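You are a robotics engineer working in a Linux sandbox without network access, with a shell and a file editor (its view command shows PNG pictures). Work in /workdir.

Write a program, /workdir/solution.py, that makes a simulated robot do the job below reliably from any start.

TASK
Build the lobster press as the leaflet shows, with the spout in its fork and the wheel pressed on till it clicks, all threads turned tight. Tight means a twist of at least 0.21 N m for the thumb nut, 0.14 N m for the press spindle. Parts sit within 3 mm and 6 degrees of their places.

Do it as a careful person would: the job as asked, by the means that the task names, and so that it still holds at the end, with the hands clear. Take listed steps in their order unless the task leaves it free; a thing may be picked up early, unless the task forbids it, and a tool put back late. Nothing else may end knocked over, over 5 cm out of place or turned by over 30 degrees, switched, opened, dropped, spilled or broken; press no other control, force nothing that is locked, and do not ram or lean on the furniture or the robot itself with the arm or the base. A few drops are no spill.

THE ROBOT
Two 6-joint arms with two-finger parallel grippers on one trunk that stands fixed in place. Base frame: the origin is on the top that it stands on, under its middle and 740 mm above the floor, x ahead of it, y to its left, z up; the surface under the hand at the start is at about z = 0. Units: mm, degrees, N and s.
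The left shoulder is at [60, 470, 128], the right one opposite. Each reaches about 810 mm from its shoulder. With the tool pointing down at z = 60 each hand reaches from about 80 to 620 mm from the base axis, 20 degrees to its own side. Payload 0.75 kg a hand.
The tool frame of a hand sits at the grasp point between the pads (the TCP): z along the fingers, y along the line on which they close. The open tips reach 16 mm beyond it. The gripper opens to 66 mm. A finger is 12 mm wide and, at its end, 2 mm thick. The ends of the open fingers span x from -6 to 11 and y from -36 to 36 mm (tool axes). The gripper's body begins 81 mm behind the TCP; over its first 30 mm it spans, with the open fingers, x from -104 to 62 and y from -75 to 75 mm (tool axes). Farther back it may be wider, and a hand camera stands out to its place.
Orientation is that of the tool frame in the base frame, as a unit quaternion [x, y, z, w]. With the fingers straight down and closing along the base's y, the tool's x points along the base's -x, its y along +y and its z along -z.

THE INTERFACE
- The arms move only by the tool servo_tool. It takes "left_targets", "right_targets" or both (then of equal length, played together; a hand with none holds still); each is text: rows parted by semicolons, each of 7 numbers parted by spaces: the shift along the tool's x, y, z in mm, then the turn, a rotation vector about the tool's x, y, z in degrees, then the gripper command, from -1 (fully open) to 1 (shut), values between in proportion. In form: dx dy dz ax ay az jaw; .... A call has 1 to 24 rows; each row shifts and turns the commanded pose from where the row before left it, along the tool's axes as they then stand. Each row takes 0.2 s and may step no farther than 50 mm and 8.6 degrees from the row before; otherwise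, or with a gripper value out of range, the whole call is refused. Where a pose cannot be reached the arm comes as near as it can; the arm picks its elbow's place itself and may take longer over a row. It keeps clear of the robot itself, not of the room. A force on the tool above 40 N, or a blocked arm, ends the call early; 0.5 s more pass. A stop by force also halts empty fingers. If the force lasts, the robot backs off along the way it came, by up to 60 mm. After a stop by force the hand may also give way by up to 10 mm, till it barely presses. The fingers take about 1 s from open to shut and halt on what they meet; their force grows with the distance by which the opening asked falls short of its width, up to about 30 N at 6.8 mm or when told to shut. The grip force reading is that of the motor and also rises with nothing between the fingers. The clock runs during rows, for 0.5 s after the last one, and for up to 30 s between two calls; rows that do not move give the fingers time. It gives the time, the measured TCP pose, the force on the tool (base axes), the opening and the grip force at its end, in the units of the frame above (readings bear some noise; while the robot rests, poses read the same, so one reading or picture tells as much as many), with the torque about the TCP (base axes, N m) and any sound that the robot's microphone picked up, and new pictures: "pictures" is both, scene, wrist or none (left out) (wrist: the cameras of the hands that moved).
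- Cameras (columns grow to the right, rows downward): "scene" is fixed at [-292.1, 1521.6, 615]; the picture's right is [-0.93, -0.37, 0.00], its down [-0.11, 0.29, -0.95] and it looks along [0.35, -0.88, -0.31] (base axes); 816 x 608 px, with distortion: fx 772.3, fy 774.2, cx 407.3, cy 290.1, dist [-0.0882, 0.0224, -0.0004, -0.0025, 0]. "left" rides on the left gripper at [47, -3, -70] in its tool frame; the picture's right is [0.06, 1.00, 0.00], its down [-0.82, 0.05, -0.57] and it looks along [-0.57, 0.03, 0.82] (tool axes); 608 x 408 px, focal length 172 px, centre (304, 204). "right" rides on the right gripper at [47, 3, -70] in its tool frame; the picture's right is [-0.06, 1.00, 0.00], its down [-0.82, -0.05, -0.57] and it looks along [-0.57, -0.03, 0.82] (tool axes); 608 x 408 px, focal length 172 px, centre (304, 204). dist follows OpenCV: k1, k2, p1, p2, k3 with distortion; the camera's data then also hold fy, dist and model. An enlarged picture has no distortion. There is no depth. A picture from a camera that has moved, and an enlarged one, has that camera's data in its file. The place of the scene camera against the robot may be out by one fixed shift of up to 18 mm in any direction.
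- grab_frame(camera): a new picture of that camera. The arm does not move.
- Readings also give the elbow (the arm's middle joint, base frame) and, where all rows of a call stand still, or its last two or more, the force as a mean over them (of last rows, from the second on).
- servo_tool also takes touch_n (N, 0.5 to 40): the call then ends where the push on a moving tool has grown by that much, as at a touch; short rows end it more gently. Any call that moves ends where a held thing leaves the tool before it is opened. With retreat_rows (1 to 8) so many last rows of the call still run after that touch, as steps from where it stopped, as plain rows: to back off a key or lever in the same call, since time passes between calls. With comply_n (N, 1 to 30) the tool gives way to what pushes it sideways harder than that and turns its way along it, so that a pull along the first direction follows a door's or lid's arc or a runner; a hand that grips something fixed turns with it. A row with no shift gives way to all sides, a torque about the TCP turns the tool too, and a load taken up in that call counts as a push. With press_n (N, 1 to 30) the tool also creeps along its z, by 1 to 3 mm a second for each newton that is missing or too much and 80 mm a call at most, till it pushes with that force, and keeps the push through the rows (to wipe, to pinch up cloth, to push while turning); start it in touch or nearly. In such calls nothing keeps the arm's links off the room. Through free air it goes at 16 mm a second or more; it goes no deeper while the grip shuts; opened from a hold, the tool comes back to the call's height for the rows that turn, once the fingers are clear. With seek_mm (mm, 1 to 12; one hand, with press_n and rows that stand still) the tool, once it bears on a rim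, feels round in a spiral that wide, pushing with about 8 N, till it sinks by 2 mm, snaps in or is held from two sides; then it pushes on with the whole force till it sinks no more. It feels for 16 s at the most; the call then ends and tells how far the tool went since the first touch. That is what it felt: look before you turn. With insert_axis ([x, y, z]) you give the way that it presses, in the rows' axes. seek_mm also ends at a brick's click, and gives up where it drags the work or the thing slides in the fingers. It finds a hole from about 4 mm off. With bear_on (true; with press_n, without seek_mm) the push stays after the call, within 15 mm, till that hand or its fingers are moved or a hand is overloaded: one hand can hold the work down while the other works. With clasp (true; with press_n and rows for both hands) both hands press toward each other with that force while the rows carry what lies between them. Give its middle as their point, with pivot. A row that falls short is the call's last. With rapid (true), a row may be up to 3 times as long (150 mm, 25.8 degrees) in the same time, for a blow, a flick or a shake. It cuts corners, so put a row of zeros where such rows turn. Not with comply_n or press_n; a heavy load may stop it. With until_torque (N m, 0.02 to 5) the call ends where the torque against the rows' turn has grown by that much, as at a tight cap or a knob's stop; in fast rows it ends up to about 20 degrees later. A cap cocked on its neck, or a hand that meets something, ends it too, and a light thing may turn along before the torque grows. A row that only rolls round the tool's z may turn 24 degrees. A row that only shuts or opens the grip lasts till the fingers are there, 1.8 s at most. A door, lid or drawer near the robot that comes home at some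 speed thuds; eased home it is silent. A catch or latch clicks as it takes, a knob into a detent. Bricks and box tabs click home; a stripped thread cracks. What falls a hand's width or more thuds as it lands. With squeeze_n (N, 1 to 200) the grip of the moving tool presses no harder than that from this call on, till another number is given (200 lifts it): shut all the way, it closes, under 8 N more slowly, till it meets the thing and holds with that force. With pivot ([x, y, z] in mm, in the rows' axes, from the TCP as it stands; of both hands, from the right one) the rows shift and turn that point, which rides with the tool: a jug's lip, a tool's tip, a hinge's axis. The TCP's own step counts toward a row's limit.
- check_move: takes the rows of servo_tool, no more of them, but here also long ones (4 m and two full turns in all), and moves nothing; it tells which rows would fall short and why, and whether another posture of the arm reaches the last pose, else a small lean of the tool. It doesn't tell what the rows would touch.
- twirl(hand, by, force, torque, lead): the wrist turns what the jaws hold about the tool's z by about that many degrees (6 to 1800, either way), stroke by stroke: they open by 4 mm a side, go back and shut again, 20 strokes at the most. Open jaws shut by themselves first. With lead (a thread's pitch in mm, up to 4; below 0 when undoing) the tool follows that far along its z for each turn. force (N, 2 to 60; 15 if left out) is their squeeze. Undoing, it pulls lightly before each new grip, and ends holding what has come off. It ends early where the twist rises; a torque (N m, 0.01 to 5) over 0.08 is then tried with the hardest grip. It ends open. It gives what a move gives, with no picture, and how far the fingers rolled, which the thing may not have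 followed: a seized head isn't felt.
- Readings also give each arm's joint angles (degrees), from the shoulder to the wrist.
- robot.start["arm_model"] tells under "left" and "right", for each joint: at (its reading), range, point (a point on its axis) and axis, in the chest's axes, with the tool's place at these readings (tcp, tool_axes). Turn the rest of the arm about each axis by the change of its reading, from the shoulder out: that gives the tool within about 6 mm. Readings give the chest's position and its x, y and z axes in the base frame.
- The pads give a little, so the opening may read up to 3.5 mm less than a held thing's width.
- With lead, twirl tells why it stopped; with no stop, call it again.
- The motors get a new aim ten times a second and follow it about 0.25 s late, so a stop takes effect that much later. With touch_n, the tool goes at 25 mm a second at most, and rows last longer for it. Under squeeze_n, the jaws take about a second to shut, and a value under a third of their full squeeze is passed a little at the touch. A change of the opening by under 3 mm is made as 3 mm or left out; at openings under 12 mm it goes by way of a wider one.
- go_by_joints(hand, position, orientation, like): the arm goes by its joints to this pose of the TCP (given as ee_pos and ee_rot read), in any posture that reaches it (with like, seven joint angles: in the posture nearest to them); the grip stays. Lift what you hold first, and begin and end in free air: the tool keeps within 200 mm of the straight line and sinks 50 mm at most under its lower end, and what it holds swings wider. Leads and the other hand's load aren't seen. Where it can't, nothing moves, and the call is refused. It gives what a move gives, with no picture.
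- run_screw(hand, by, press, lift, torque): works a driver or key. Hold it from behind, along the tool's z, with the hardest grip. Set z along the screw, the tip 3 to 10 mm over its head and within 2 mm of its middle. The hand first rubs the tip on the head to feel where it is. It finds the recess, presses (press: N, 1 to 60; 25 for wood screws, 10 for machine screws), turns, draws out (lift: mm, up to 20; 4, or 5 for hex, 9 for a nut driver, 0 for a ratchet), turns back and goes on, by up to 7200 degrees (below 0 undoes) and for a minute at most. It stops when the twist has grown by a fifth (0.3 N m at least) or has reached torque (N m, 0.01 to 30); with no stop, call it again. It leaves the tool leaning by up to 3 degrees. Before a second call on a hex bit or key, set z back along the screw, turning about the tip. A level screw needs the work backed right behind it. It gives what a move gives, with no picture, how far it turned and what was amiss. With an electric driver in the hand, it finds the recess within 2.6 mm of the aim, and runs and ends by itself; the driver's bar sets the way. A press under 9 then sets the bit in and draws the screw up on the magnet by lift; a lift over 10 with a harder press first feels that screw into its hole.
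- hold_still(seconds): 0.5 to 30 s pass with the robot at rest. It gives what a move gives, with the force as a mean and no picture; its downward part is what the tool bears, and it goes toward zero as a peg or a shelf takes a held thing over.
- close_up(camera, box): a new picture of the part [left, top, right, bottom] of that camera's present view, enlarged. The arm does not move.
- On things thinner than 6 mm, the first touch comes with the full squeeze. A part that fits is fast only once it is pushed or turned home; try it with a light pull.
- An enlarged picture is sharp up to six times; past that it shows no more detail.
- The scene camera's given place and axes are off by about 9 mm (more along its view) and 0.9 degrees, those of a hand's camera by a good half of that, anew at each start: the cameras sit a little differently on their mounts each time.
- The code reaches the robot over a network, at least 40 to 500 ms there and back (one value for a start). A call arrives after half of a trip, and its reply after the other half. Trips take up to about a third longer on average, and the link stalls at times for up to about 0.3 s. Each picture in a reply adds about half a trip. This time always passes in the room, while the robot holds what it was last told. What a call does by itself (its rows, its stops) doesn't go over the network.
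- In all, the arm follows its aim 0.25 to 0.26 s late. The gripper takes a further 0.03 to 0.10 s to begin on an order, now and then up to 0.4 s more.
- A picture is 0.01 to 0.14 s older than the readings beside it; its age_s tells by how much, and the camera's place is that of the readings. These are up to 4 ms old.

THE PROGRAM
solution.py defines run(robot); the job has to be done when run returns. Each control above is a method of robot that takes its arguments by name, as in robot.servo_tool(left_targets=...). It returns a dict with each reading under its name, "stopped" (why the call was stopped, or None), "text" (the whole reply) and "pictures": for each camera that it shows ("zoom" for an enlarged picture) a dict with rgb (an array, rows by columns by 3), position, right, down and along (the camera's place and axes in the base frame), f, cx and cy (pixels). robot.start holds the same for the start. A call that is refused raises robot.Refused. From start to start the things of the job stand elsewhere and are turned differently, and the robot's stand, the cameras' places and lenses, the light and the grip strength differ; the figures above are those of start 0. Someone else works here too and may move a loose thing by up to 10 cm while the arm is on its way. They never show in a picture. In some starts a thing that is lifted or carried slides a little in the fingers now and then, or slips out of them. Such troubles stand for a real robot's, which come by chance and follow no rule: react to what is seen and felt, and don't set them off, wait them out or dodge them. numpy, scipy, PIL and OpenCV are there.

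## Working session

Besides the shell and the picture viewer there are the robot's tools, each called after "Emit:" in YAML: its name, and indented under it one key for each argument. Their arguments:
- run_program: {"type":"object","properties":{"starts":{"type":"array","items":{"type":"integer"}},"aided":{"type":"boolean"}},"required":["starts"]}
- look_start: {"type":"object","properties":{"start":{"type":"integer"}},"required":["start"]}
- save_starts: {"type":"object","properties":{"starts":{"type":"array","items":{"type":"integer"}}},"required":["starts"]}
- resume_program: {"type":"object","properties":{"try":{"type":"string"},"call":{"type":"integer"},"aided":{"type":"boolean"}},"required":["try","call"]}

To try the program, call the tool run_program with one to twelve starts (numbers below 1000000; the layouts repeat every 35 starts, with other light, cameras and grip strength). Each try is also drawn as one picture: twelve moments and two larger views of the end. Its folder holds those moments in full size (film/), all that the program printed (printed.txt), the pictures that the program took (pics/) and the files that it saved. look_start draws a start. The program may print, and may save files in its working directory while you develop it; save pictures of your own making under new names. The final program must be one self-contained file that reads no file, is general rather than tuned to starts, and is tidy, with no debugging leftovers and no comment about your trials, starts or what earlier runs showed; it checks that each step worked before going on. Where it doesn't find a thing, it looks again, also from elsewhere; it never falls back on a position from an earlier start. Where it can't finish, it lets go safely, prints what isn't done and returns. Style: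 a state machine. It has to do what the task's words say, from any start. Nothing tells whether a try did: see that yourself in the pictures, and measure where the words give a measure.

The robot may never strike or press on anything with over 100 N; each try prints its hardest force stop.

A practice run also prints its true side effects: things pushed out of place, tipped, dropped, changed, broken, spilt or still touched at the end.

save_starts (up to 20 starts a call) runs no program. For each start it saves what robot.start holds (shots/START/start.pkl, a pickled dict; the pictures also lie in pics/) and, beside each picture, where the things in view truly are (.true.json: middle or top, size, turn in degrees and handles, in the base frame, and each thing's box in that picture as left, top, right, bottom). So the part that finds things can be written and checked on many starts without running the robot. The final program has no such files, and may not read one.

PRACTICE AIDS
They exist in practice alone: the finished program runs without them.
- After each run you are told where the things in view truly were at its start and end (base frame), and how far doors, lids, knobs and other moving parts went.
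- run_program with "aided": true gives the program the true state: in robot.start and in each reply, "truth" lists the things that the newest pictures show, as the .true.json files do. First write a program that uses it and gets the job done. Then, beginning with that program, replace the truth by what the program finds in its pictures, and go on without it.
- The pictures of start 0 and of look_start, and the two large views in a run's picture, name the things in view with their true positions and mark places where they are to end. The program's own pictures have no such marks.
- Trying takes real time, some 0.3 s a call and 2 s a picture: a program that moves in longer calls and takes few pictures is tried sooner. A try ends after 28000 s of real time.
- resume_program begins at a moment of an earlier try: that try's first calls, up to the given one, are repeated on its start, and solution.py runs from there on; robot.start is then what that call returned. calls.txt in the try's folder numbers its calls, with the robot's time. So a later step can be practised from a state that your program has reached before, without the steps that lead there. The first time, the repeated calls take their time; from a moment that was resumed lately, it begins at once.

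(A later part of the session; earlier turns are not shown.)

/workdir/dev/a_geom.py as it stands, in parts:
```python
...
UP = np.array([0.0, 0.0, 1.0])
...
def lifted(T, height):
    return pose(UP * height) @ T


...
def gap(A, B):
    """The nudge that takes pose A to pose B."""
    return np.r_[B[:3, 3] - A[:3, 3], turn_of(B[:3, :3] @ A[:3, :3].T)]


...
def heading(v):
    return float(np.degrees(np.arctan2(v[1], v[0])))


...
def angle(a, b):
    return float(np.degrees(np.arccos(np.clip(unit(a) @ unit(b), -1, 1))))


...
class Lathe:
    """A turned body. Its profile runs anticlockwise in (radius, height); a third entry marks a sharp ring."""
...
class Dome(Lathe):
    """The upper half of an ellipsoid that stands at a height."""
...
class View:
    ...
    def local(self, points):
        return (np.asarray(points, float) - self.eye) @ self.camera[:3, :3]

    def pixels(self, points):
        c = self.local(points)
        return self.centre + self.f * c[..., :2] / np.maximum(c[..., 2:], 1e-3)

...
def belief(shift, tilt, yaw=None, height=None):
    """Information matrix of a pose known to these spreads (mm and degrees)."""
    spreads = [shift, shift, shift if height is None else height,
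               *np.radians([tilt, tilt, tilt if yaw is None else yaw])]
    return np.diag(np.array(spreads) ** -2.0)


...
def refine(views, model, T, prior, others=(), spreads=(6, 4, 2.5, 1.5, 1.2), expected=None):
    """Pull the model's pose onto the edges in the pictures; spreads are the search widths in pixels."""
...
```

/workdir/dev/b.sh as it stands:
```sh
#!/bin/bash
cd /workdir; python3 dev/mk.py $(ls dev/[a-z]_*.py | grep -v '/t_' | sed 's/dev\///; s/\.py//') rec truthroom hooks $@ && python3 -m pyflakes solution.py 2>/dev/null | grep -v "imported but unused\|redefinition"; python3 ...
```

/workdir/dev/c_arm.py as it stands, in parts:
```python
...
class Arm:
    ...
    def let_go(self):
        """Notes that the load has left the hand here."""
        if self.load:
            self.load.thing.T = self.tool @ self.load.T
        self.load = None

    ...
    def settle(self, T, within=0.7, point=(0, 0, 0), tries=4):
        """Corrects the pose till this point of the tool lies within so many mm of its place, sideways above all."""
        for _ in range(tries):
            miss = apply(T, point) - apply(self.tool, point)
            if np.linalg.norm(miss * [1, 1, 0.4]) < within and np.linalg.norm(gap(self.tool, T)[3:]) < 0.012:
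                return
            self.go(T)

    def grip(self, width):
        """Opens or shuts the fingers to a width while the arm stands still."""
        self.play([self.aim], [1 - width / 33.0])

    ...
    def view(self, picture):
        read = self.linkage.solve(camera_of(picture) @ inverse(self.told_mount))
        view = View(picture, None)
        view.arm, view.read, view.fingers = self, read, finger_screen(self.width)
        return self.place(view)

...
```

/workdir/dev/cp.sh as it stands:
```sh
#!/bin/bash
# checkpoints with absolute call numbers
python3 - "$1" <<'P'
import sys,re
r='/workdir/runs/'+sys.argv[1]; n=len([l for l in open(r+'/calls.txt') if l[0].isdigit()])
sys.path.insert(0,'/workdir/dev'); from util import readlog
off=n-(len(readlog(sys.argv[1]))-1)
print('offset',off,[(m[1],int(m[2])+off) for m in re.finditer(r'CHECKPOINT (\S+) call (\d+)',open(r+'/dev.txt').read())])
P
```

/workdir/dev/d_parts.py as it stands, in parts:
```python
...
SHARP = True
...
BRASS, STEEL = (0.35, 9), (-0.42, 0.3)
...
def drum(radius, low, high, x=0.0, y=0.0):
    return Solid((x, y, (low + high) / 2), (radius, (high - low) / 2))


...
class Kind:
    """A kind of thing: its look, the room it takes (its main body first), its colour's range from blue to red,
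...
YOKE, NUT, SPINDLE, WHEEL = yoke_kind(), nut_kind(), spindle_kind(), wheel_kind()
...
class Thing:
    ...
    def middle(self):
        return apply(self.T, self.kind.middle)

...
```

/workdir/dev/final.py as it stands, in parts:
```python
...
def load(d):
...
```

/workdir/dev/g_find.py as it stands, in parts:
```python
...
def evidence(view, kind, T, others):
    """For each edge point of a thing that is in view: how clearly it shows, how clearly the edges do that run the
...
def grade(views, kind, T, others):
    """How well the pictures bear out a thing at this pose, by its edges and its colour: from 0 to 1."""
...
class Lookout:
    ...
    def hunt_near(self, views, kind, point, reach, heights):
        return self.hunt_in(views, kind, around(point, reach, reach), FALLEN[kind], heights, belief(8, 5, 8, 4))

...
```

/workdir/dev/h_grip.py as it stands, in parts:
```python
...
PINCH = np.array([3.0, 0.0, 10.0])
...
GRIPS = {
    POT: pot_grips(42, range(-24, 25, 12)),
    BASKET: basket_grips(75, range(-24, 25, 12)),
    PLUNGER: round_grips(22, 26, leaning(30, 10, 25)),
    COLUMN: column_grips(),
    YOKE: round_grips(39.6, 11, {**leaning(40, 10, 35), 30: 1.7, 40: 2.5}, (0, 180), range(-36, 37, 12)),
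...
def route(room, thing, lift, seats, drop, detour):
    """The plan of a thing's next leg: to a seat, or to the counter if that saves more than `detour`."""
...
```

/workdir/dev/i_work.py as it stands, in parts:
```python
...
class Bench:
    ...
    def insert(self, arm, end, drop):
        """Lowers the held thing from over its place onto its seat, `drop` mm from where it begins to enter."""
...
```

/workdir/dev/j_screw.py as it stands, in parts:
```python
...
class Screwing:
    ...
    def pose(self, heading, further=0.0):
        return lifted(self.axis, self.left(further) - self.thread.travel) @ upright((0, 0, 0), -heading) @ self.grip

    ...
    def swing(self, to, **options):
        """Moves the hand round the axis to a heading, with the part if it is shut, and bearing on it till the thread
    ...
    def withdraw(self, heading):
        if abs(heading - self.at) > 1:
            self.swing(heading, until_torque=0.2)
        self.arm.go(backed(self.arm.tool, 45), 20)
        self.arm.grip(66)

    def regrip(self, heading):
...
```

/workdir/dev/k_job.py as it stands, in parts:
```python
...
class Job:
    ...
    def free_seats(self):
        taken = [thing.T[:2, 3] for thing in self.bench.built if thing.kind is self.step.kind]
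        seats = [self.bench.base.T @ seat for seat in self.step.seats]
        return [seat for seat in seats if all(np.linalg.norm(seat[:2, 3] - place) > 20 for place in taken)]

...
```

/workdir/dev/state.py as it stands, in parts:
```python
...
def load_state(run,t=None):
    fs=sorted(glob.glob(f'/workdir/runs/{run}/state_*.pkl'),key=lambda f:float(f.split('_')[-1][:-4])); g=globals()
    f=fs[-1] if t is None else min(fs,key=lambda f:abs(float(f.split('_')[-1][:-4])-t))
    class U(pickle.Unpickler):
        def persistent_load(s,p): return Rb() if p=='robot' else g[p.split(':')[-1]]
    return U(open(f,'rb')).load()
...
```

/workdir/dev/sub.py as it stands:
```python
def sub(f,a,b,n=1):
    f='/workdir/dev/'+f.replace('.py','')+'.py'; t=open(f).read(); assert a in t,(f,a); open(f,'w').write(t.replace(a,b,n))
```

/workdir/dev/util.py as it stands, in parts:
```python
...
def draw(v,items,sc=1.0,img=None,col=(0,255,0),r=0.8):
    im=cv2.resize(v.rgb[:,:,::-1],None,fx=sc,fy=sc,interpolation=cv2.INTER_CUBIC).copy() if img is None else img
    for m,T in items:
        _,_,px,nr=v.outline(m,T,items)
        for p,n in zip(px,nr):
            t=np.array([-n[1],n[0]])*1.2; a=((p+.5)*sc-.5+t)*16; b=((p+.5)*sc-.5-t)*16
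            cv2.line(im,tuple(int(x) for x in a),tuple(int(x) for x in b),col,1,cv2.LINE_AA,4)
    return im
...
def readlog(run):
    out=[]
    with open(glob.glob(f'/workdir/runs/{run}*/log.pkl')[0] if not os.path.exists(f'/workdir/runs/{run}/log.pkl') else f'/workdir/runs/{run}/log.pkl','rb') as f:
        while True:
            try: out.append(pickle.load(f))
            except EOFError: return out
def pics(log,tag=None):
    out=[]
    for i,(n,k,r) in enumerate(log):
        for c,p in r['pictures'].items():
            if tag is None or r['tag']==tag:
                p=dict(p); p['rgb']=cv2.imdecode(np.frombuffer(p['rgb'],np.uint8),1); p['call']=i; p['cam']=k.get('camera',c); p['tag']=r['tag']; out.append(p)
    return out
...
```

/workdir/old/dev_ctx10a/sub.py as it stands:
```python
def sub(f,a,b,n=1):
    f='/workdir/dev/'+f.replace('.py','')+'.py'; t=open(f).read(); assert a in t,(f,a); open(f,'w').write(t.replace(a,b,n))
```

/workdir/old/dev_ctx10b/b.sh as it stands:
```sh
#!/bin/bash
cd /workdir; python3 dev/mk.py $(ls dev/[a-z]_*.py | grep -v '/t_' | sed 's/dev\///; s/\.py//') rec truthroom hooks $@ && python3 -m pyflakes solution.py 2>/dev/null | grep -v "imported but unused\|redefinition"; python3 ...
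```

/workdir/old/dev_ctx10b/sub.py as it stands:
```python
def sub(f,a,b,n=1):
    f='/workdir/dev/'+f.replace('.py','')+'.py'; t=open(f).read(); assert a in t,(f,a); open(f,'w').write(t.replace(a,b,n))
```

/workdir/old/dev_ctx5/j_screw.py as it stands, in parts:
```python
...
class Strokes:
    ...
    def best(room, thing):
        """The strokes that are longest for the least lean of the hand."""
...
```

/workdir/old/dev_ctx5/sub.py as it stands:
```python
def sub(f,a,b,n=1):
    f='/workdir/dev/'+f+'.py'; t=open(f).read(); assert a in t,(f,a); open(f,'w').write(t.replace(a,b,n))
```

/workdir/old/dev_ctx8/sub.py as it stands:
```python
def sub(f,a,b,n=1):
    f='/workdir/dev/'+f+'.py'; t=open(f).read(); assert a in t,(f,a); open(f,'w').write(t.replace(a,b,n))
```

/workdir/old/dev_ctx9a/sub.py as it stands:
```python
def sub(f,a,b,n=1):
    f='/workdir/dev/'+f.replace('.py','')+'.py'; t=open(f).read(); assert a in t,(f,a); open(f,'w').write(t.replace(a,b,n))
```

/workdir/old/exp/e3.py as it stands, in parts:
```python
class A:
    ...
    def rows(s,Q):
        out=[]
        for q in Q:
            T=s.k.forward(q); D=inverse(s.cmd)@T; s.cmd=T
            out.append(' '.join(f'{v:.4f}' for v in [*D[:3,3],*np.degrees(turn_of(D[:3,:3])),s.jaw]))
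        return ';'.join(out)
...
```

View /workdir/v/a.png

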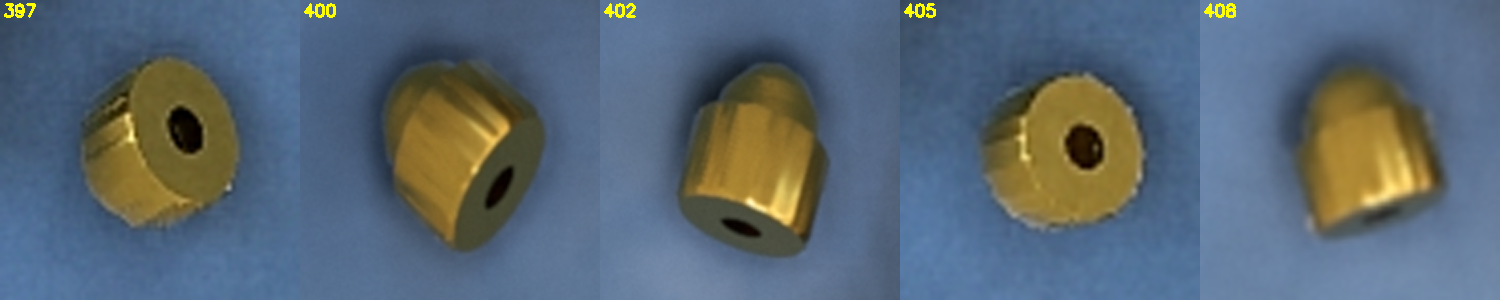

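```bash
cd /workdir
cat > /tmp/e.py <<'E'
import sys; sys.path.insert(0,'/workdir/dev')
from sub import sub
sub('d_parts','''    body = Lathe([(0, 0), (13.7, 0, SHARP), (13.7, 15), (13.2, 15), (13.2, 16, SHARP), (11.15, 16, SHARP), (0, 16)],
                 step=2.5)
    return Kind("nut", [body, Dome(11.15, 11.3, 16)], [drum(14, 0, 16), drum(10, 16, 27.5)], BRASS, weight=1.0)''',
'''    body = Lathe([(0, 6), (4, 6), (4, 0, SHARP), (13.7, 0, SHARP), (13.7, 15), (13.2, 15), (13.2, 16, SHARP),
                  (11.15, 16, SHARP), (0, 16)], step=2.5)
    return Kind("nut", [body, Dome(11.15, 11.3, 16)], [drum(14, 0, 16), drum(7, 16, 27.5)], BRASS, weight=1.0)''')
sub('g_find','''COLUMN: (0, 90), YOKE: (0,), NUT: (0, 90),
          SPINDLE: (0, 92), WHEEL: (0, 19)}''','''COLUMN: (0, 90), YOKE: (0,),
          NUT: (0, 90, 124), SPINDLE: (0, 92), WHEEL: (0, 19)}''')
E
python3 /tmp/e.py; sed -n '/^class Lathe/,/^class Dome/p' dev/a_geom.py
cat > /tmp/cr2.py <<'E'
import sys,time; sys.path.insert(0,'/workdir/dev')
from state import *
log=readlog('040_start43'); j=load_state('040_start43',830); V={}
for p in pics(log):
    if p['call'] in (397,400,402,405,408): V[p['call']]={a.name:a for a in j.room.arms}[p['cam']].view(p)
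for ns,reach in (((397,),130),((400,402),40),((405,),130),((408,),40)):
    t=time.time(); vs=[V[n] for n in ns]
    f=j.lookout.hunt_near(vs,NUT,np.array([346.,-16,0]),reach,[4])
    print(ns,[(round(g,2),th.middle.round().tolist(),round(th.tilt),round(heading(th.T[:3,2]))) for g,th in f[:4]],time.time()-t)
    if len(ns)==2: best=f[0][1]
j.room.things.append(best); t=time.time()
j.steps=j.steps; p=route(j.room,best,25,j.free_seats(),4,2.5); print(p.cost,p.arm and p.arm.name,p.direct,time.time()-t)
if p.arm: print(angle((best.T@p.grip)[:3,2],-UP),angle((p.end@p.grip)[:3,2],-UP))
E
python3 /tmp/cr2.py
```

```text
class Lathe:
    """A turned body. Its profile runs anticlockwise in (radius, height); a third entry marks a sharp ring."""

    def __init__(self, profile, frame=None, step=4.0, outline=True):
        self.frame = np.eye(4) if frame is None else frame
        self.back = inverse(self.frame)
        rz = np.array([p[:2] for p in profile], float)
        self.a, self.d = rz[:-1], np.diff(rz, axis=0)
        out = unit(self.d[:, ::-1] * [1, -1])
        rings = []
        for i, p in enumerate(profile):
            if len(p) > 2:
                count = int(np.clip(2 * np.pi * p[0] / step + 0.37, 14, 60))
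                normal = unit(out[max(i - 1, 0)] + out[min(i, len(out) - 1)])
                rings += [(p[0], p[1], *normal, 2 * np.pi * k / count) for k in range(count)]
        r, z, nr, nz, phi = np.array(rings).reshape(-1, 5).T
        c, s = np.cos(phi), np.sin(phi)
        self.ring = (np.c_[r * c, r * s, z], np.c_[-s, c, 0 * c], np.c_[nr * c, nr * s, nz])
        limbs = []
        for a, d, n in zip(self.a, self.d, out):
            length = np.linalg.norm(d)
            if outline and n[0] > 0.25 and length > 1.4:
                count = int(np.clip(length / step * 1.5 + 0.63, 1, 30))
                limbs += [(*(a + d * (k + 0.5) / count), *n, side) for k in range(count) for side in (-1, 1)]
        self.limbs = np.array(limbs).reshape(-1, 5).T

    def edges(self, eye):
        """Edge points as seen from the eye, fewer where foreshortened: place, normal of the plane of sight, and
        outward normal."""
        e = apply(self.back, eye)
        r, z, nr, nz, side = self.limbs
        cosine = (nr * r + nz * (z - e[2])) / (nr * max(np.hypot(e[0], e[1]), 1e-6))
        phi = np.arctan2(e[1], e[0]) + side * np.arccos(np.clip(cosine, -1, 1))
        c, s = np.cos(phi), np.sin(phi)
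        limb, normal = np.c_[r * c, r * s, z], np.c_[nr * c, nr * s, nz]
        spacing = np.linalg.norm(np.cross(np.c_[-nz * c, -nz * s, nr], unit(limb - e)), axis=1)
        kept = (np.abs(cosine) < 1) & (np.arange(len(r)) // 2 * 0.618 % 1 < 1.1 * spacing)
        points, tangents, outward = self.ring
        sight = np.vstack([unit(np.cross(points - e, tangents)), normal[kept]])
        outward, R = np.vstack([outward, normal[kept]]), self.frame[:3, :3]
        return apply(self.frame, np.vstack([points, limb[kept]])), sight @ R.T, outward @ R.T

    def hides(self, points, eye):
        """Which points this body hides from the eye."""
        p, e = apply(self.back, points), apply(self.back, eye)
        v = e - p
        tall = np.abs(self.d[:, 1]) > 1e-9
        hidden = np.zeros(len(p), bool)
        with np.errstate(all="ignore"):
            a, d = self.a[~tall], self.d[~tall]
            t = (a[:, 1] - p[:, 2:]) / v[:, 2:]
            s = (np.hypot(p[:, :1] + t * v[:, :1], p[:, 1:2] + t * v[:, 1:2]) - a[:, 0]) / d[:, 0]
            hidden |= ((t > 0) & (t < 1) & (s >= 0) & (s <= 1)).any(1)
            a, d = self.a[tall], self.d[tall]
            slope = d[:, 0] / d[:, 1]
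            r0, r1 = a[:, 0] + slope * (p[:, 2:] - a[:, 1]), slope * v[:, 2:]
            A = (v[:, :2] ** 2).sum(1)[:, None] - r1 * r1
            B = (v[:, :2] * p[:, :2]).sum(1)[:, None] - r0 * r1
            root = np.sqrt(B * B - A * ((p[:, :2] ** 2).sum(1)[:, None] - r0 * r0))
            for t in ((-B - root) / A, (-B + root) / A):
                s = (p[:, 2:] + t * v[:, 2:] - a[:, 1]) / d[:, 1]
                hidden |= ((t > 0) & (t < 1) & (s >= 0) & (s <= 1)).any(1)
        return hidden


class Block:
    """A convex body given by its corners, grown by `rounding`. `keep` picks the edges that show well."""

    def __init__(self, corners, frame=None, step=4.0, keep=None, margin=1.0, rounding=0.0):
        self.points = apply(np.eye(4) if frame is None else frame, corners)
        self.rounding = rounding
        hull = ConvexHull(self.points)
        planes = hull.equations
        found = {}
        for i, (face, neighbours) in enumerate(zip(hull.simplices, hull.neighbors)):
            for k, j in enumerate(neighbours):
                if j > i and planes[i, :3] @ planes[j, :3] < 0.97:
                    found[tuple(sorted(np.delete(face, k)))] = np.r_[planes[i, :3], planes[j, :3]]
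        rows = []
        for (i, j), faces in sorted(found.items()):
            a, b = self.points[i], self.points[j]
            length, along = np.linalg.norm(b - a) - 2 * margin, unit(b - a)
            count = int(np.clip(length / step + 0.63, 0, 40)) if keep is None or keep(along) else 0
            rows += [np.r_[a + along * (margin + length * (k + 0.5) / count), along, faces] for k in range(count)]
        self.creases = np.hsplit(np.array(rows).reshape(-1, 12), 4)
        planes = np.unique(planes.round(6), axis=0)
        self.normals, self.offsets = planes[:, :3], planes[:, 3] - 0.4 * rounding

    def edges(self, eye):
        points, tangents, one, other = self.creases
        sight, outward = unit(np.cross(points - eye, tangents)), unit(one + other)
        if self.rounding:
            rim = (one * (points - eye)).sum(1) * (other * (points - eye)).sum(1) < 0
            sight = sight * np.sign((sight * outward).sum(1))[:, None]
            points = points + np.where(rim[:, None], self.rounding * sight, -outward)
        return points, sight, outward

    def hides(self, points, eye):
        start = points @ self.normals.T + self.offsets
        rate = (eye @ self.normals.T + self.offsets) - start
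        rate = np.where(np.abs(rate) < 1e-9, 1e-9, rate)
        t = -start / rate
        return np.where(rate < 0, t, 0).max(1).clip(0) < np.where(rate > 0, t, 1).min(1).clip(None, 1)


class Torus(Lathe):
    def __init__(self, radius, tube, height):
        ring = np.linspace(0, 2 * np.pi, 13)
        super().__init__(list(zip(radius + tube * np.cos(ring), height + tube * np.sin(ring))), outline=False)
        phi = np.repeat(np.arange(48) * np.pi / 24, 2)
        self.tube, self.side = tube, np.tile([1, -1], 48)[:, None]
        self.core = np.c_[radius * np.cos(phi), radius * np.sin(phi), np.full(96, height)]
        self.tangents = np.c_[-np.sin(phi), np.cos(phi), np.zeros(96)]

    def edges(self, eye):
        normals = unit(np.cross(self.core - eye, self.tangents)) * self.side
        return self.core + self.tube * normals, normals, normals


class Dome(Lathe):
(397,) [(0.75, [345.0, -17.0, 14.0], 121, -101), (0.7, [342.0, -16.0, 16.0], 123, -117), (0.53, [347.0, -15.0, 18.0], 7, -125), (0.49, [348.0, -11.0, 16.0], 128, 5)] 1.449760913848877
(400, 402) [(0.27, [344.0, -17.0, 14.0], 122, -105), (0.24, [345.0, -16.0, 19.0], 4, -159), (0.21, [350.0, -12.0, 10.0], 131, 68), (0.19, [345.0, -11.0, 13.0], 126, 106)] 2.5467090606689453
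(405,) [(0.75, [346.0, -16.0, 15.0], 124, -97), (0.7, [342.0, -15.0, 15.0], 126, -118), (0.6, [347.0, -7.0, 17.0], 90, 83), (0.57, [345.0, -17.0, 15.0], 96, -110)] 1.3914439678192139
(408,) [(0.36, [346.0, -15.0, 18.0], 125, 33), (0.36, [346.0, -14.0, 17.0], 1, -31), (0.35, [343.0, -12.0, 18.0], 124, 103), (0.33, [342.0, -18.0, 16.0], 121, -109)] 1.4880199432373047
7.675389082781434 right True 0.5473759174346924
48.33713235435219 75.0
```

```bash
cd /workdir; sed -n '/^class View/,$p' dev/a_geom.py
```

```text
class View:
    """A picture with the pose of its camera (x right, y down, z along the view)."""

    def __init__(self, picture, camera):
        self.rgb = np.asarray(picture["rgb"])
        self.f, self.centre = float(picture["f"]), np.array([picture["cx"], picture["cy"]], float) - 0.5
        self.size = np.array(self.rgb.shape[1::-1])
        self.camera = camera
        self.screens, self.explained = [], np.zeros(self.rgb.shape[:2], bool)
        self.tone = cv2.GaussianBlur(np.log(self.rgb.astype(np.float32) + 25.0), (0, 0), 0.8)

    @property
    def eye(self):
        return self.camera[:3, 3]

    def local(self, points):
        return (np.asarray(points, float) - self.eye) @ self.camera[:3, :3]

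    def pixels(self, points):
        c = self.local(points)
        return self.centre + self.f * c[..., :2] / np.maximum(c[..., 2:], 1e-3)

    def inside(self, pixels, margin=0):
        return ((pixels > margin) & (pixels < self.size - 1 - margin)).all(-1)

    def rays(self, pixels):
        d = (np.asarray(pixels, float) - self.centre) / self.f
        return np.concatenate([d, np.ones_like(d[..., :1])], -1) @ self.camera[:3, :3].T

    def on_level(self, pixels, z):
        d = self.rays(pixels)
        return self.eye + d * ((z - self.eye[2]) / np.minimum(d[..., 2], -1e-3))[..., None]

    def outline(self, model, T, others=(), whole=False):
        """The model's visible edge points: index, place, pixel and normal; `whole` ignores the frame and fingers."""
        eye = apply(inverse(T), self.eye)
        points, sight, outward = model.all_edges(eye)
        world = apply(T, points)
        pixels = self.pixels(world)
        index = np.flatnonzero((whole | self.inside(pixels, 3)) & (self.local(world)[:, 2] > 10))
        lifted = points[index] + 0.25 * outward[index]
        shown = ~model.hides(lifted, eye)
        index, lifted = index[shown], apply(T, lifted[shown])
        for other, where in () if whole else (*others, *self.screens):
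            if other is not model or where is not T:
                back = inverse(where)
                shown = ~other.hides(apply(back, lifted), apply(back, self.eye))
                index, lifted = index[shown], lifted[shown]
        sight = sight[index] * np.where((sight[index] * outward[index]).sum(1) < 0, -1, 1)[:, None]
        normals = unit((sight @ T[:3, :3].T @ self.camera[:3, :3])[:, :2])
        return index, world[index], pixels[index], normals

    def covered(self, things, shrink=4):
        """A mask of the pixels at which these posed models are in the way."""
        u, v = np.meshgrid(*(np.arange(0.5 * shrink, n, shrink) - 0.5 for n in self.size))
        far = self.eye + 1500 * self.rays(np.c_[u.ravel(), v.ravel()])
        mask = np.zeros(len(far), bool)
        for model, T in things:
            mask |= model.hides(apply(inverse(T), far), apply(inverse(T), self.eye))
        mask = cv2.dilate(mask.reshape(u.shape).astype(np.uint8), np.ones((3, 3), np.uint8))
        return cv2.resize(mask, tuple(self.size), interpolation=cv2.INTER_NEAREST) > 0

    def sample(self, image, pixels):
        p = np.ascontiguousarray(pixels, np.float32)
        return cv2.remap(image, p, None, cv2.INTER_LINEAR, borderMode=cv2.BORDER_REPLICATE)

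    def contrast(self, pixels, normals, reach):
        """Edge strength along each normal, from -reach to reach pixels."""
        steps = np.arange(-reach - 1, reach + 2)
        line = pixels[:, None] + steps[None, :, None] * normals[:, None]
        side = 1.5 * normals[:, None, ::-1] * [1, -1]
        rows = [self.sample(self.tone, line + k * side) for k in (-1, 0, 1)]
        mean = sum(rows) / 3
        across = np.linalg.norm(mean[:, 2:] - mean[:, :-2], axis=-1)
        along = np.linalg.norm(rows[2] - rows[0], axis=-1)[:, 1:-1]
        return np.maximum(across - 0.5 * along, 0)


def nearest_edges(strength, spread):
    """For each row of edge strengths: the offset of the likeliest edge, and a weight for it."""
    reach = strength.shape[1] // 2
    before, middle, after = strength[:, :-2], strength[:, 1:-1], strength[:, 2:]
    offsets = np.arange(1 - reach, reach)
    merit = np.where((middle >= before) & (middle > after), middle / (middle + 0.08), 0)
    merit = merit * np.sqrt(middle / (middle.max(1, keepdims=True) + 1e-6))
    best = (merit * np.exp(-0.5 * (offsets / spread) ** 2)).argmax(1)
    rows = np.arange(len(best))
    a, b, c = before[rows, best], middle[rows, best], after[rows, best]
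    fine = np.clip(0.5 * (a - c) / np.minimum(a - 2 * b + c, -1e-6), -0.5, 0.5)
    return offsets[best] + fine, np.where(b > 0.025, merit[rows, best], 0)


def edge_maps(view):
    """How much each pixel looks like an edge, for eight directions of its normal."""
    if not hasattr(view, "maps"):
        gx, gy = (cv2.Sobel(view.tone, cv2.CV_32F, *d, scale=0.25) for d in ((1, 0), (0, 1)))
        xx, xy, yy = ((a * b).sum(2) for a, b in ((gx, gx), (gx, gy), (gy, gy)))
        size = np.maximum(np.sqrt(xx + yy) - 0.02, 0)
        size, twice = size / (size + 0.06), np.arctan2(2 * xy, xx - yy)
        maps = [size * np.maximum(np.cos(twice - k * np.pi / 4), 0) ** 2 for k in range(8)]
        view.clear = ~view.covered(view.screens)
        view.maps = {0: [m * view.clear for m in maps]}
    return view.maps


def spread_maps(view, radius):
    maps = edge_maps(view)
    if radius not in maps:
        disc = cv2.getStructuringElement(cv2.MORPH_ELLIPSE, (2 * radius + 1,) * 2)
        wide = [cv2.GaussianBlur(cv2.dilate(m, disc), (0, 0), 0.3 + 0.5 * radius) for m in maps[0]]
        clutter = cv2.blur(sum(wide) / 8, (4 * radius + 5,) * 2)
        maps[radius] = np.array([w - 0.8 * clutter for w in wide], np.float16)
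    return maps[radius]


def sweep(view, model, T, shifts, step, most=120):
    """How well the model's edges match the picture at each of these shifts of T, about `step` mm apart."""
    _, points, _, normals = view.outline(model, T, whole=True)
    if len(points) < 12:
        return np.zeros(len(shifts))
    every = np.linspace(0, len(points) - 1, min(most, len(points))).astype(int)
    local, normals = view.local(points[every]).astype(np.float32), normals[every]
    radius = int(np.clip(round(0.5 * step * view.f / np.median(local[:, 2])), 1, 6))
    maps = spread_maps(view, radius)
    bins = np.round(np.arctan2(normals[:, 1], normals[:, 0]) * 8 / np.pi).astype(int) % 8
    c = local[None] + (shifts @ view.camera[:3, :3]).astype(np.float32)[:, None]
    p = np.rint(view.centre.astype(np.float32) + np.float32(view.f) * c[..., :2] / np.maximum(c[..., 2:], 1))
    x, y = np.clip(p[..., 0], 0, view.size[0] - 1).astype(int), np.clip(p[..., 1], 0, view.size[1] - 1).astype(int)
    seen = view.inside(p) & view.clear[y, x] & ~view.explained[y, x]
    return (maps[bins, y, x].astype(np.float32) * seen).sum(1) / np.maximum(seen.sum(1), 0.7 * len(every))


def lattice(reach, step, u=(1, 0, 0), v=(0, 1, 0)):
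    """Shifts in a square of the plane of u and v."""
    a = np.arange(-round(reach / step), round(reach / step) + 1) * step
    return (a[:, None, None] * np.array(u, float) + a[None, :, None] * np.array(v, float)).reshape(-1, 3)


class Fit:
    """A fitted pose, how clearly each of the model's edge points is found at it, and what they tell about it."""

    def __init__(self, T, found, information, pull):
        self.T, self.count, self.information, self.pull = T, len(found), information, pull
        self.share, self.clarity = (float(np.sum(marks) / max(len(found), 1)) for marks in (found > 0.15, found))


def belief(shift, tilt, yaw=None, height=None):
    """Information matrix of a pose known to these spreads (mm and degrees)."""
    spreads = [shift, shift, shift if height is None else height,
               *np.radians([tilt, tilt, tilt if yaw is None else yaw])]
    return np.diag(np.array(spreads) ** -2.0)


def measure(view, model, T, others, spread):
    """Edge points, how each one's pixel moves with it, and where and how clearly the picture has its edge."""
    _, points, pixels, normals = view.outline(model, T, others)
    if len(points) < 4:
        return np.zeros((0, 3)), np.zeros((0, 3)), np.zeros(0), np.zeros(0)
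    miss, weight = nearest_edges(view.contrast(pixels, normals, int(2.5 * spread) + 2), spread)
    c = view.local(points)
    slope = np.c_[normals, -(normals * c[:, :2]).sum(1) / c[:, 2]] * (view.f / c[:, 2:])
    return points, slope @ view.camera[:3, :3].T, miss, weight


def lever(points, slope, origin):
    """How the pixels move with a nudge about this origin."""
    return np.c_[slope, np.cross(points - origin, slope)]


def robust_step(J, miss, weight, spread, prior, pull):
    """The step that best explains the misses while outliers lose their weight, and its information."""
    d = np.zeros(J.shape[1])
    for _ in range(6):
        w = weight / (1 + ((miss - J @ d) / (0.6 * spread)) ** 2) ** 2 / (1.0 + 0.25 * spread ** 2)
        information = J.T @ (J * w[:, None])
        d = np.linalg.solve(information + prior, J.T @ (w * miss) + prior @ pull)
    return d, information


def refine(views, model, T, prior, others=(), spreads=(6, 4, 2.5, 1.5, 1.2), expected=None):
    """Pull the model's pose onto the edges in the pictures; spreads are the search widths in pixels."""
    expected = T if expected is None else expected
    for spread in spreads:
        points, slope, miss, weight = (np.concatenate(a) for a in
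                                       zip(*(measure(view, model, T, others, spread) for view in views)))
        if len(miss) < 4:
            return Fit(T, np.zeros(0), np.zeros((6, 6)), np.zeros(6))
        J = lever(points, slope, T[:3, 3])
        d, information = robust_step(J, miss, weight, spread, prior, gap(T, expected))
        T = nudged(T, d)
    return Fit(T, weight * (np.abs(miss - J @ d) < 1.3), information, prior @ gap(expected, T))


def search(view, model, poses, shifts, step, prior, others=(), keep=3, expected=None):
    """Tries each pose at each shift, refines the likeliest few and gives the fit that holds best.

    Where a pose is expected, a fit has to hold the better the farther it lies from there.
    """
    def toll(T, shift=0.0):
        d = gap(T if expected is None else expected, T)
        distance = np.hypot(np.linalg.norm(d[:3] + shift, axis=-1), np.degrees(np.linalg.norm(d[3:])))
        return np.minimum(0.007 * distance, 0.0 if expected is None else 0.08)

    scores = np.array([sweep(view, model, T, shifts, step) for T in poses])
    starts = [(k, scores[k].argmax()) for k in np.argsort(-scores.max(1))[:keep]]
    starts.append(divmod((scores - [1.5 * toll(T, shifts) for T in poses]).argmax(), len(shifts)))
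    fits = []
    for k, j in dict.fromkeys(starts):
        T = shifted(poses[k], shifts[j])
        width = np.clip(step * view.f / max(view.local(T[:3, 3])[2], 30), 3, 12)
        fits.append(refine([view], model, T, prior, others, np.geomspace(width, 1.2, 6), poses[k]))
    plenty = 0.6 * max(fit.count for fit in fits) + 1
    return max(fits, key=lambda fit: fit.clarity * min(fit.count / plenty, 1) - toll(fit.T))
```

```bash
cd /workdir; cat >> /tmp/cr2.py <<'E'
ims=[]
for n in V:
    v=V[n]; T=refine([v],NUT.model,best.T,belief(8,5,8,4),(),(5,3,2,1.5),expected=best.T).T
    for U in (best.T,T):
        e=evidence(v,NUT,U,[]); print(n,len(e),e.mean(0).round(2),round(grade([v],NUT,U,[]),2),'f',round(v.f))
    c=v.pixels(best.middle[None])[0].astype(int); r=int(30*v.f/v.local(best.middle)[2])
    im=draw(v,[(NUT.model,best.T)]) if 0 else None
print(gap(best.T,T))
E
python3 /tmp/cr2.py | tail -11; sed -n 9,16p dev/util.py
```

```text
397 84 [0.77 0.77 0.86 0.89] 0.77 f 369
397 86 [0.77 0.76 0.88 0.87] 0.77 f 369
400 97 [0.61 0.52 0.32 0.87] 0.28 f 464
400 97 [0.65 0.57 0.4  0.87] 0.38 f 464
402 97 [0.67 0.64 0.28 0.87] 0.27 f 504
402 97 [0.68 0.66 0.29 0.87] 0.28 f 504
405 76 [0.75 0.69 0.93 0.93] 0.75 f 364
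405 73 [0.76 0.7  0.95 0.96] 0.76 f 364
408 101 [0.51 0.49 0.5  0.85] 0.37 f 367
408 101 [0.56 0.55 0.56 0.85] 0.45 f 367
[-0.33  0.81 -3.18 -0.01  0.01 -0.02]
def draw(v,items,sc=1.0,img=None,col=(0,255,0),r=0.8):
    im=cv2.resize(v.rgb[:,:,::-1],None,fx=sc,fy=sc,interpolation=cv2.INTER_CUBIC).copy() if img is None else img
    for m,T in items:
        _,_,px,nr=v.outline(m,T,items)
        for p,n in zip(px,nr):
            t=np.array([-n[1],n[0]])*1.2; a=((p+.5)*sc-.5+t)*16; b=((p+.5)*sc-.5-t)*16
            cv2.line(im,tuple(int(x) for x in a),tuple(int(x) for x in b),col,1,cv2.LINE_AA,4)
    return im
```

```bash
cd /workdir; ls /tmp/gr_* | wc -l; cat dev/t_regrade.py; cat > /tmp/col.py <<'E'
import sys,glob,pickle; sys.path.insert(0,'/workdir/dev')
from k_job import *
K={k.name:k for k in GRIPS}; rows=[]
for f in glob.glob('/tmp/gr_*.pkl'):
    for d in pickle.load(open(f,'rb')):
        if not d['ev']: continue
        k=K[d['kind']]; col=np.concatenate([e['colour'] for e in d['ev']]); cl=np.concatenate([e['clear'] for e in d['ev']])
        fit=((col>k.warmth[0])&(col<k.warmth[1])).mean()
        true=d['err']<12 and abs(d['tilt'][0]-d['tilt'][1])<15
        rows.append((d['kind'],true,d['err']>30,fit,d['g'],d['g']/max(min(fit/0.7,1),1e-3) if fit>0 else 0,d['run'],d['ctx']))
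for n in K:
    t=np.array([r[3] for r in rows if r[0]==n and r[1]]); 
    out=[]
    for den in (0.7,0.55,0.45,0.35):
        ft=sorted(r[5]*min(r[3]/den,1) for r in rows if r[0]==n and r[1]); ff=sorted(r[5]*min(r[3]/den,1) for r in rows if r[0]==n and r[2])
        out.append(f'{den}: lowT {np.round(ft[:1],2)} hiF {np.round(ff[-2:],2)}')
    print(n,len(t),np.sort(t)[:3].round(2),' | '.join(out))
E
python3 /tmp/col.py
```

```text
40
import sys,re; sys.path.insert(0,'/workdir/dev')
from t_hand import *
src=open('/workdir/old/dev_ctx10a/g_find.py').read(); exec(src[src.index('def grade('):src.index('def candidates(')].replace('def grade','def grade0'))
R={}
for r in sum((runs(n) for n in sys.argv[1:]),[]):
    log=readlog(r); ST=[float(x.split('_')[-1][:-4]) for x in glob.glob(f'/workdir/runs/{r}/state_*.pkl')]
    for f in fits(r):
        if f['name'] not in('recheck','shows_seated'): continue
        n=f['n']; kind=KN[f['kind']]; t0=max(l[2].get('time',0) for l in log[:n]); j=load_state(r,max(t for t in ST if t<t0))
        th=min((x for x in j.room.but(*j.bench.built) if x.kind is kind),key=lambda x:apart(x.T,f['T'])[0],default=None)
        others=j.room.but(th) if f['name']=='recheck' else j.bench.built; v=view_of(log,f)
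        R.setdefault((f['name'],kind.name),[]).append((round(grade([v],kind,f['T'],others),2),round(grade0([v],kind,f['T'],others),2),r[2:3]+'_'+r[9:],n))
for k,v in R.items(): print(k,len(v),str(sorted(v)[:5]).replace("'",'').replace(',',''))
pot 38 [0.6  0.68 0.7 ] 0.7: lowT [0.42] hiF [0.15 0.17] | 0.55: lowT [0.48] hiF [0.19 0.19] | 0.45: lowT [0.48] hiF [0.24 0.24] | 0.35: lowT [0.48] hiF [0.26 0.27]
basket 41 [1. 1. 1.] 0.7: lowT [0.18] hiF [0.19 0.2 ] | 0.55: lowT [0.18] hiF [0.19 0.2 ] | 0.45: lowT [0.18] hiF [0.19 0.2 ] | 0.35: lowT [0.18] hiF [0.19 0.2 ]
plunger 38 [1. 1. 1.] 0.7: lowT [0.55] hiF [0.27 0.28] | 0.55: lowT [0.55] hiF [0.29 0.33] | 0.45: lowT [0.55] hiF [0.35 0.4 ] | 0.35: lowT [0.55] hiF [0.41 0.41]
column 120 [0.55 0.55 0.67] 0.7: lowT [0.58] hiF [0.33 0.33] | 0.55: lowT [0.58] hiF [0.38 0.38] | 0.45: lowT [0.58] hiF [0.38 0.38] | 0.35: lowT [0.58] hiF [0.38 0.38]
yoke 112 [0.48 0.48 0.48] 0.7: lowT [0.18] hiF [0.5  0.52] | 0.55: lowT [0.23] hiF [0.5  0.52] | 0.45: lowT [0.23] hiF [0.5  0.52] | 0.35: lowT [0.23] hiF [0.5  0.52]
nut 138 [0.  0.  0.2] 0.7: lowT [0.] hiF [0.1  0.17] | 0.55: lowT [0.] hiF [0.13 0.21] | 0.45: lowT [0.] hiF [0.16 0.21] | 0.35: lowT [0.] hiF [0.21 0.21]
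spindle 71 [0.4  0.4  0.64] 0.7: lowT [0.14] hiF [0.44 0.46] | 0.55: lowT [0.17] hiF [0.44 0.46] | 0.45: lowT [0.17] hiF [0.44 0.46] | 0.35: lowT [0.17] hiF [0.44 0.46]
wheel 143 [0.52 0.58 0.58] 0.7: lowT [0.27] hiF [0.33 0.33] | 0.55: lowT [0.32] hiF [0.33 0.33] | 0.45: lowT [0.32] hiF [0.33 0.33] | 0.35: lowT [0.32] hiF [0.33 0.33]
```

```bash
cd /workdir; cat >> /tmp/col.py <<'E'
print(sorted((round(r[3],2),round(r[4],2),r[6],r[7]) for r in rows if r[0]=='nut' and r[1])[:8])
for n in ('nut','column','wheel','pot'):
  for lo in (0.35,0.25,0.15,0.05):
    T=[];F=[]
    for f in glob.glob('/tmp/gr_*.pkl'):
        for d in pickle.load(open(f,'rb')):
            if d['kind']!=n or not d['ev']: continue
            col=np.concatenate([e['colour'] for e in d['ev']]); f0=(col>0.35).mean()
            cl=np.concatenate([e['clear'] for e in d['ev']]); g=d['g']/min(f0/0.7,1) if f0>0 else cl.mean()*0.8
            g*=min((col>lo).mean()/0.7,1)
            if d['err']<12 and abs(d['tilt'][0]-d['tilt'][1])<15: T.append(g)
            elif d['err']>30: F.append(g)
    print(n,lo,np.sort(T)[:5].round(2),np.sort(F)[-4:].round(2),len(F))
E
python3 /tmp/col.py | tail -17
```

```text
[(np.float64(0.0), 0.0, '035_start10', 'survey'), (np.float64(0.0), 0.0, '035_start3', 'survey'), (np.float64(0.2), 0.06, '039_start24', 'find361'), (np.float64(0.29), 0.14, '039_start24', 'find361'), (np.float64(0.34), 0.08, '039_start24', 'find361'), (np.float64(0.39), 0.12, '035_start3', 'survey'), (np.float64(0.42), 0.15, '037_start10', 'survey'), (np.float64(0.44), 0.08, '039_start24', 'find361')]
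nut 0.35 [0.   0.   0.06 0.08 0.08] [0.09 0.09 0.1  0.17] 1927
nut 0.25 [0.   0.   0.08 0.1  0.13] [0.1  0.14 0.14 0.2 ] 1927
nut 0.15 [0.   0.   0.09 0.13 0.14] [0.2  0.2  0.27 0.28] 1927
nut 0.05 [0.   0.   0.09 0.13 0.14] [0.46 0.65 0.65 0.66] 1927
column 0.35 [0.58 0.58 0.58 0.58 0.6 ] [0.27 0.27 0.33 0.33] 452
column 0.25 [0.58 0.58 0.62 0.65 0.65] [0.31 0.31 0.34 0.34] 452
column 0.15 [0.58 0.58 0.62 0.65 0.65] [0.33 0.33 0.34 0.34] 452
column 0.05 [0.58 0.58 0.62 0.65 0.65] [0.35 0.35 0.38 0.38] 452
wheel 0.35 [0.27 0.29 0.31 0.31 0.32] [0.32 0.33 0.33 0.33] 90
wheel 0.25 [0.28 0.32 0.32 0.32 0.33] [0.32 0.33 0.33 0.33] 90
wheel 0.15 [0.29 0.32 0.33 0.34 0.34] [0.32 0.33 0.33 0.33] 90
wheel 0.05 [0.3  0.32 0.34 0.35 0.38] [0.32 0.33 0.33 0.33] 90
pot 0.35 [0.42 0.48 0.48 0.49 0.52] [0.15 0.15 0.15 0.17] 493
pot 0.25 [0.48 0.49 0.49 0.49 0.52] [0.16 0.16 0.16 0.17] 493
pot 0.15 [0.48 0.49 0.49 0.49 0.52] [0.24 0.42 0.43 0.44] 493
pot 0.05 [0.48 0.49 0.49 0.49 0.52] [0.34 0.42 0.43 0.44] 493
```

```bash
cd /workdir; grep -n "warmth\|BRASS" dev/[a-k]_*.py | cut -c1-150; cat > /tmp/e.py <<'E'
import sys; sys.path.insert(0,'/workdir/dev')
from sub import sub
sub('d_parts','BRASS, STEEL = (0.35, 9), (-0.42, 0.3)','BRASS, MIRRORING_BRASS, STEEL = (0.28, 9, 0.65), (0.28, 9, 0.4), (-0.42, 0.3, 0.7)')
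sub('d_parts','''its colour's range from blue to red,
    the turn in degrees after which it looks the same (0 if it is round) and its weight in N."""''','''its colour's range from blue to red
    with the share that shows it, the turn in degrees after which it looks the same (0 if round) and its weight in N."""''')
sub('d_parts','warmth=(-9, 9), period','warmth=(-9, 9, 1), period')
sub('d_parts','drum(7, 16, 27.5)], BRASS, weight=1.0)','drum(7, 16, 27.5)], MIRRORING_BRASS, weight=1.0)')
sub('g_find','min(fitting.mean() / 0.7, 1))','min(fitting.mean() / kind.warmth[2], 1))')
sub('j_screw','''        self.arm, self.grip, self.axis, self.at = None, None, None, 0.0
''','''        self.arm, self.grip, self.axis, self.at, self.bearing = None, None, None, 0.0, False
''')
sub('j_screw','''        """Moves the hand round the axis to a heading, with the part if it is shut, and bearing on it till the thread
        has caught; tells whether it was stopped."""
        shut = self.arm.jaw == 1
        if shut and self.turned < 200:
            options["press_n"] = 3
        headings''','''        """Moves the hand round the axis to a heading, with the part if it is shut; tells whether it was stopped."""
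        shut = self.arm.jaw == 1
        headings''')
sub('j_screw','''    def centre(self):
        """Shut''','''    def stroke(self, to):
        """Turns the part, bearing on it till the thread has caught; tells whether it resists."""
        self.bearing = self.turned < 200
        stopped = self.swing(to, until_torque=0.13, **({"press_n": 3} if self.bearing else {}))
        return stopped or (self.twist > 0.12 and not self.bearing)

    def open(self):
        """Opens the fingers. A hand that has borne on the part sinks then, and is brought up again."""
        self.arm.grip(GRIPS[self.thing.kind].opening)
        if self.bearing:
            self.arm.settle(lifted(self.pose(self.at), 4), 1.5, PINCH, 3)
        self.bearing = False

    def centre(self):
        """Shut''')
sub('j_screw','''            self.swing(span, until_torque=0.13)
        arm.let_go()
        arm.grip(GRIPS[self.thing.kind].opening)
''','''            self.stroke(span)
        arm.let_go()
        self.open()
''')
sub('j_screw','''        if self.arm.jaw == 1:
            self.arm.grip(grips.opening)
''','''        if self.arm.jaw == 1:
            self.open()
''')
sub('j_screw','if snug or self.swing(last, until_torque=0.13) or self.twist > 0.12:','''if snug or self.stroke(last):
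                if self.bearing:
                    self.regrip(self.at)''')
sub('j_screw','''        self.arm.grip(GRIPS[self.thing.kind].opening)
        self.withdraw((first + last) / 2)''','''        self.open()
        self.withdraw((first + last) / 2)''')
E
python3 /tmp/e.py; python3 /tmp/cr2.py | head -6
```

```text
dev/d_parts.py:9:BRASS, STEEL = (0.35, 9), (-0.42, 0.3)
dev/d_parts.py:52:    def __init__(self, name, shapes, solids, warmth=(-9, 9), period=0, weight=0.0):
dev/d_parts.py:53:        self.name, self.solids, self.warmth, self.period, self.weight = name, solids, warmth, period, weight
dev/d_parts.py:94:    return Kind("pot", [body, handle, spout], solids, BRASS, weight=3.4)
dev/d_parts.py:111:    return Kind("column", [Lathe(foot + [(9.9, 67.5)] + head + [foot[0][:2]])], [drum(12.5, 0, 135)], BRASS,
dev/d_parts.py:131:    return Kind("nut", [body, Dome(11.15, 11.3, 16)], [drum(14, 0, 16), drum(7, 16, 27.5)], BRASS, weight=1.0)
dev/d_parts.py:146:    return Kind("wheel", [hub, Torus(40, 4, 15), *spokes], [drum(12, 0, 30), drum(46, 11, 19)], BRASS, 60, 2.5)
dev/g_find.py:29:    warmth = inside[:, 0] - inside[:, 2]
dev/g_find.py:31:                 (warmth > kind.warmth[0]) & (warmth < kind.warmth[1]),
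(397,) [(0.75, [345.0, -17.0, 14.0], 121, -101), (0.7, [342.0, -16.0, 16.0], 123, -117), (0.53, [347.0, -15.0, 18.0], 7, -125), (0.52, [308.0, 42.0, 19.0], 85, -94)] 1.4234256744384766
(400, 402) [(0.62, [344.0, -17.0, 14.0], 122, -105), (0.32, [345.0, -11.0, 13.0], 126, 106), (0.32, [350.0, -12.0, 10.0], 131, 68), (0.31, [345.0, -16.0, 19.0], 4, -159)] 1.838907241821289
(405,) [(0.75, [346.0, -16.0, 15.0], 124, -97), (0.7, [342.0, -15.0, 15.0], 126, -118), (0.6, [347.0, -7.0, 17.0], 90, 83), (0.57, [345.0, -17.0, 15.0], 96, -110)] 1.630535364151001
(408,) [(0.51, [342.0, -18.0, 16.0], 121, -109), (0.42, [346.0, -14.0, 17.0], 1, -31), (0.41, [346.0, -15.0, 18.0], 125, 33), (0.4, [349.0, -21.0, 16.0], 92, -36)] 1.13616943359375
7.675389082781434 right True 0.5485150814056396
48.33713235435219 75.0
```

```bash
cd /workdir; dev/b.sh x1; dev/cp.sh 040_start43 | grep -n -i "recover\|choose" | sed -n 8,12p; sed -n '/def restore/,/^def /p' dev/rec.py; cat dev/x1.py; timeout 500 python3 dev/fake.py 3 2>&1 | tail -5
```

```text
def restore(robot):
    g=G
    class U(pickle.Unpickler):
        def persistent_load(s,p): return robot if p=='robot' else g[p.split(':')[-1]]
    files=glob.glob(f'/workdir/runs/*_start{START}/state_*.pkl'); t=robot.start['time']
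    if t<1: return None
    best=min(files,key=lambda f:(round(abs(float(f.split('_')[-1][:-4])-t),1),-os.path.getmtime(f))); say('restore',best,t)
    return U(open(best,'rb')).load()
G=globals()
CLASSES={k for k,v in list(G.items()) if isinstance(v,type) and v.__module__==Arm.__module__}
def sixs(d): return '['+' '.join(f'{v:.1f}' for v in np.r_[d[:3],np.degrees(d[3:])])+']'
STOP=lambda job,name:job.robot.t>3500 or job.failures>9
The press is built.
END #482 t 987 cpu 12
```

```bash
cd /workdir; cat dev/cp.sh; dev/cp.sh 040_start43 | tr '\n' ' ' | cut -c1-900; grep -n "^39[01] \|^ *39[012]" runs/040_start43/calls.txt | cut -c1-120; cat dev/rec.py | sed -n 1,45p
```

```text
#!/bin/bash
# checkpoints with absolute call numbers
python3 - "$1" <<'P'
import sys,re
r='/workdir/runs/'+sys.argv[1]; n=len([l for l in open(r+'/calls.txt') if l[0].isdigit()])
sys.path.insert(0,'/workdir/dev'); from util import readlog
off=n-(len(readlog(sys.argv[1]))-1)
print('offset',off,[(m[1],int(m[2])+off) for m in re.finditer(r'CHECKPOINT (\S+) call (\d+)',open(r+'/dev.txt').read())])
P
offset 0 [] 
390:390 820.7 s servo_tool
391:391 822.0 s servo_tool
392:392 825.1 s servo_tool
import pickle, time, sys, traceback
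np.set_printoptions(precision=2, suppress=True, linewidth=200)
LOG=open('dev.txt','w') if __name__!='x' else None
def say(*a): print(*a,file=LOG); LOG.flush()
KNOWN={}
class Rec:
    def __init__(s,robot):
        s.tag=''; s.r=robot; s.start=robot.start; s.Refused=robot.Refused; s.n=0; s.t=0; s.f=open('log.pkl','wb'); s.put('start',{},robot.start)
    def put(s,n,k,r):
        d={k:v for k,v in r.items() if k!='pictures'}; s.t=r.get('time',s.t)
        d['pictures']={c:{a:(b if a!='rgb' else cv2.imencode('.png',np.asarray(b))[1].tobytes()) for a,b in p.items()} for c,p in r.get('pictures',{}).items()}; d['real']=time.time(); d['tag']=s.tag
        pickle.dump((n,k,d),s.f); s.f.flush()
        if 'left_ee_pos' in r: s.last=r
        if r.get('truth'):
            s.truth=r['truth']; seen={}
            for t in r['truth']:
                if isinstance(t,dict): i=seen[t['name']]=seen.get(t['name'],-1)+1; KNOWN[t['name'],i]=dict(t,n=s.n)
        for l in r.get('text','').split('\n'):
            if l.startswith('heard'): say('   #',s.n,l[:100])
        if r.get('stopped') and 'touch' not in r['stopped'][:60]: say('   #',s.n,'STOP',r['stopped'][:110])
    def __getattr__(s,n):
        if n.startswith('_') or n=='truth': raise AttributeError(n)
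        def f(**k):
            r=getattr(s.r,n)(**k); s.n+=1; s.put(n,k,r); return r
        return f
import os, glob
START=int(os.getcwd().split('start')[-1]) if 'start' in os.getcwd() else int(sys.argv[1]) if len(sys.argv)>1 and sys.argv[1].isdigit() else 0
def _ids():
    return {id(v):k for k,v in globals().items() if isinstance(v,Kind)}
def checkpoint(robot,obj,name):
    ids=_ids()
    class P(pickle.Pickler):
        def persistent_id(s,o):
            if o is robot: return 'robot'
            if isinstance(o,type) and o.__name__ in CLASSES: return 'class:'+o.__name__
            return ids.get(id(o))
        def reducer_override(s,o):
            if type(o).__name__ in CLASSES and not isinstance(o,type) and id(o) not in ids:
                d={k:v for k,v in o.__dict__.items() if k not in ('reply','maps')}
                return (object.__new__,(type(o),),d)
            return NotImplemented
    with open(f'state_{robot.t:.2f}.pkl','wb') as f: P(f).dump(obj)
def restore(robot):
    g=G
    class U(pickle.Unpickler):
```

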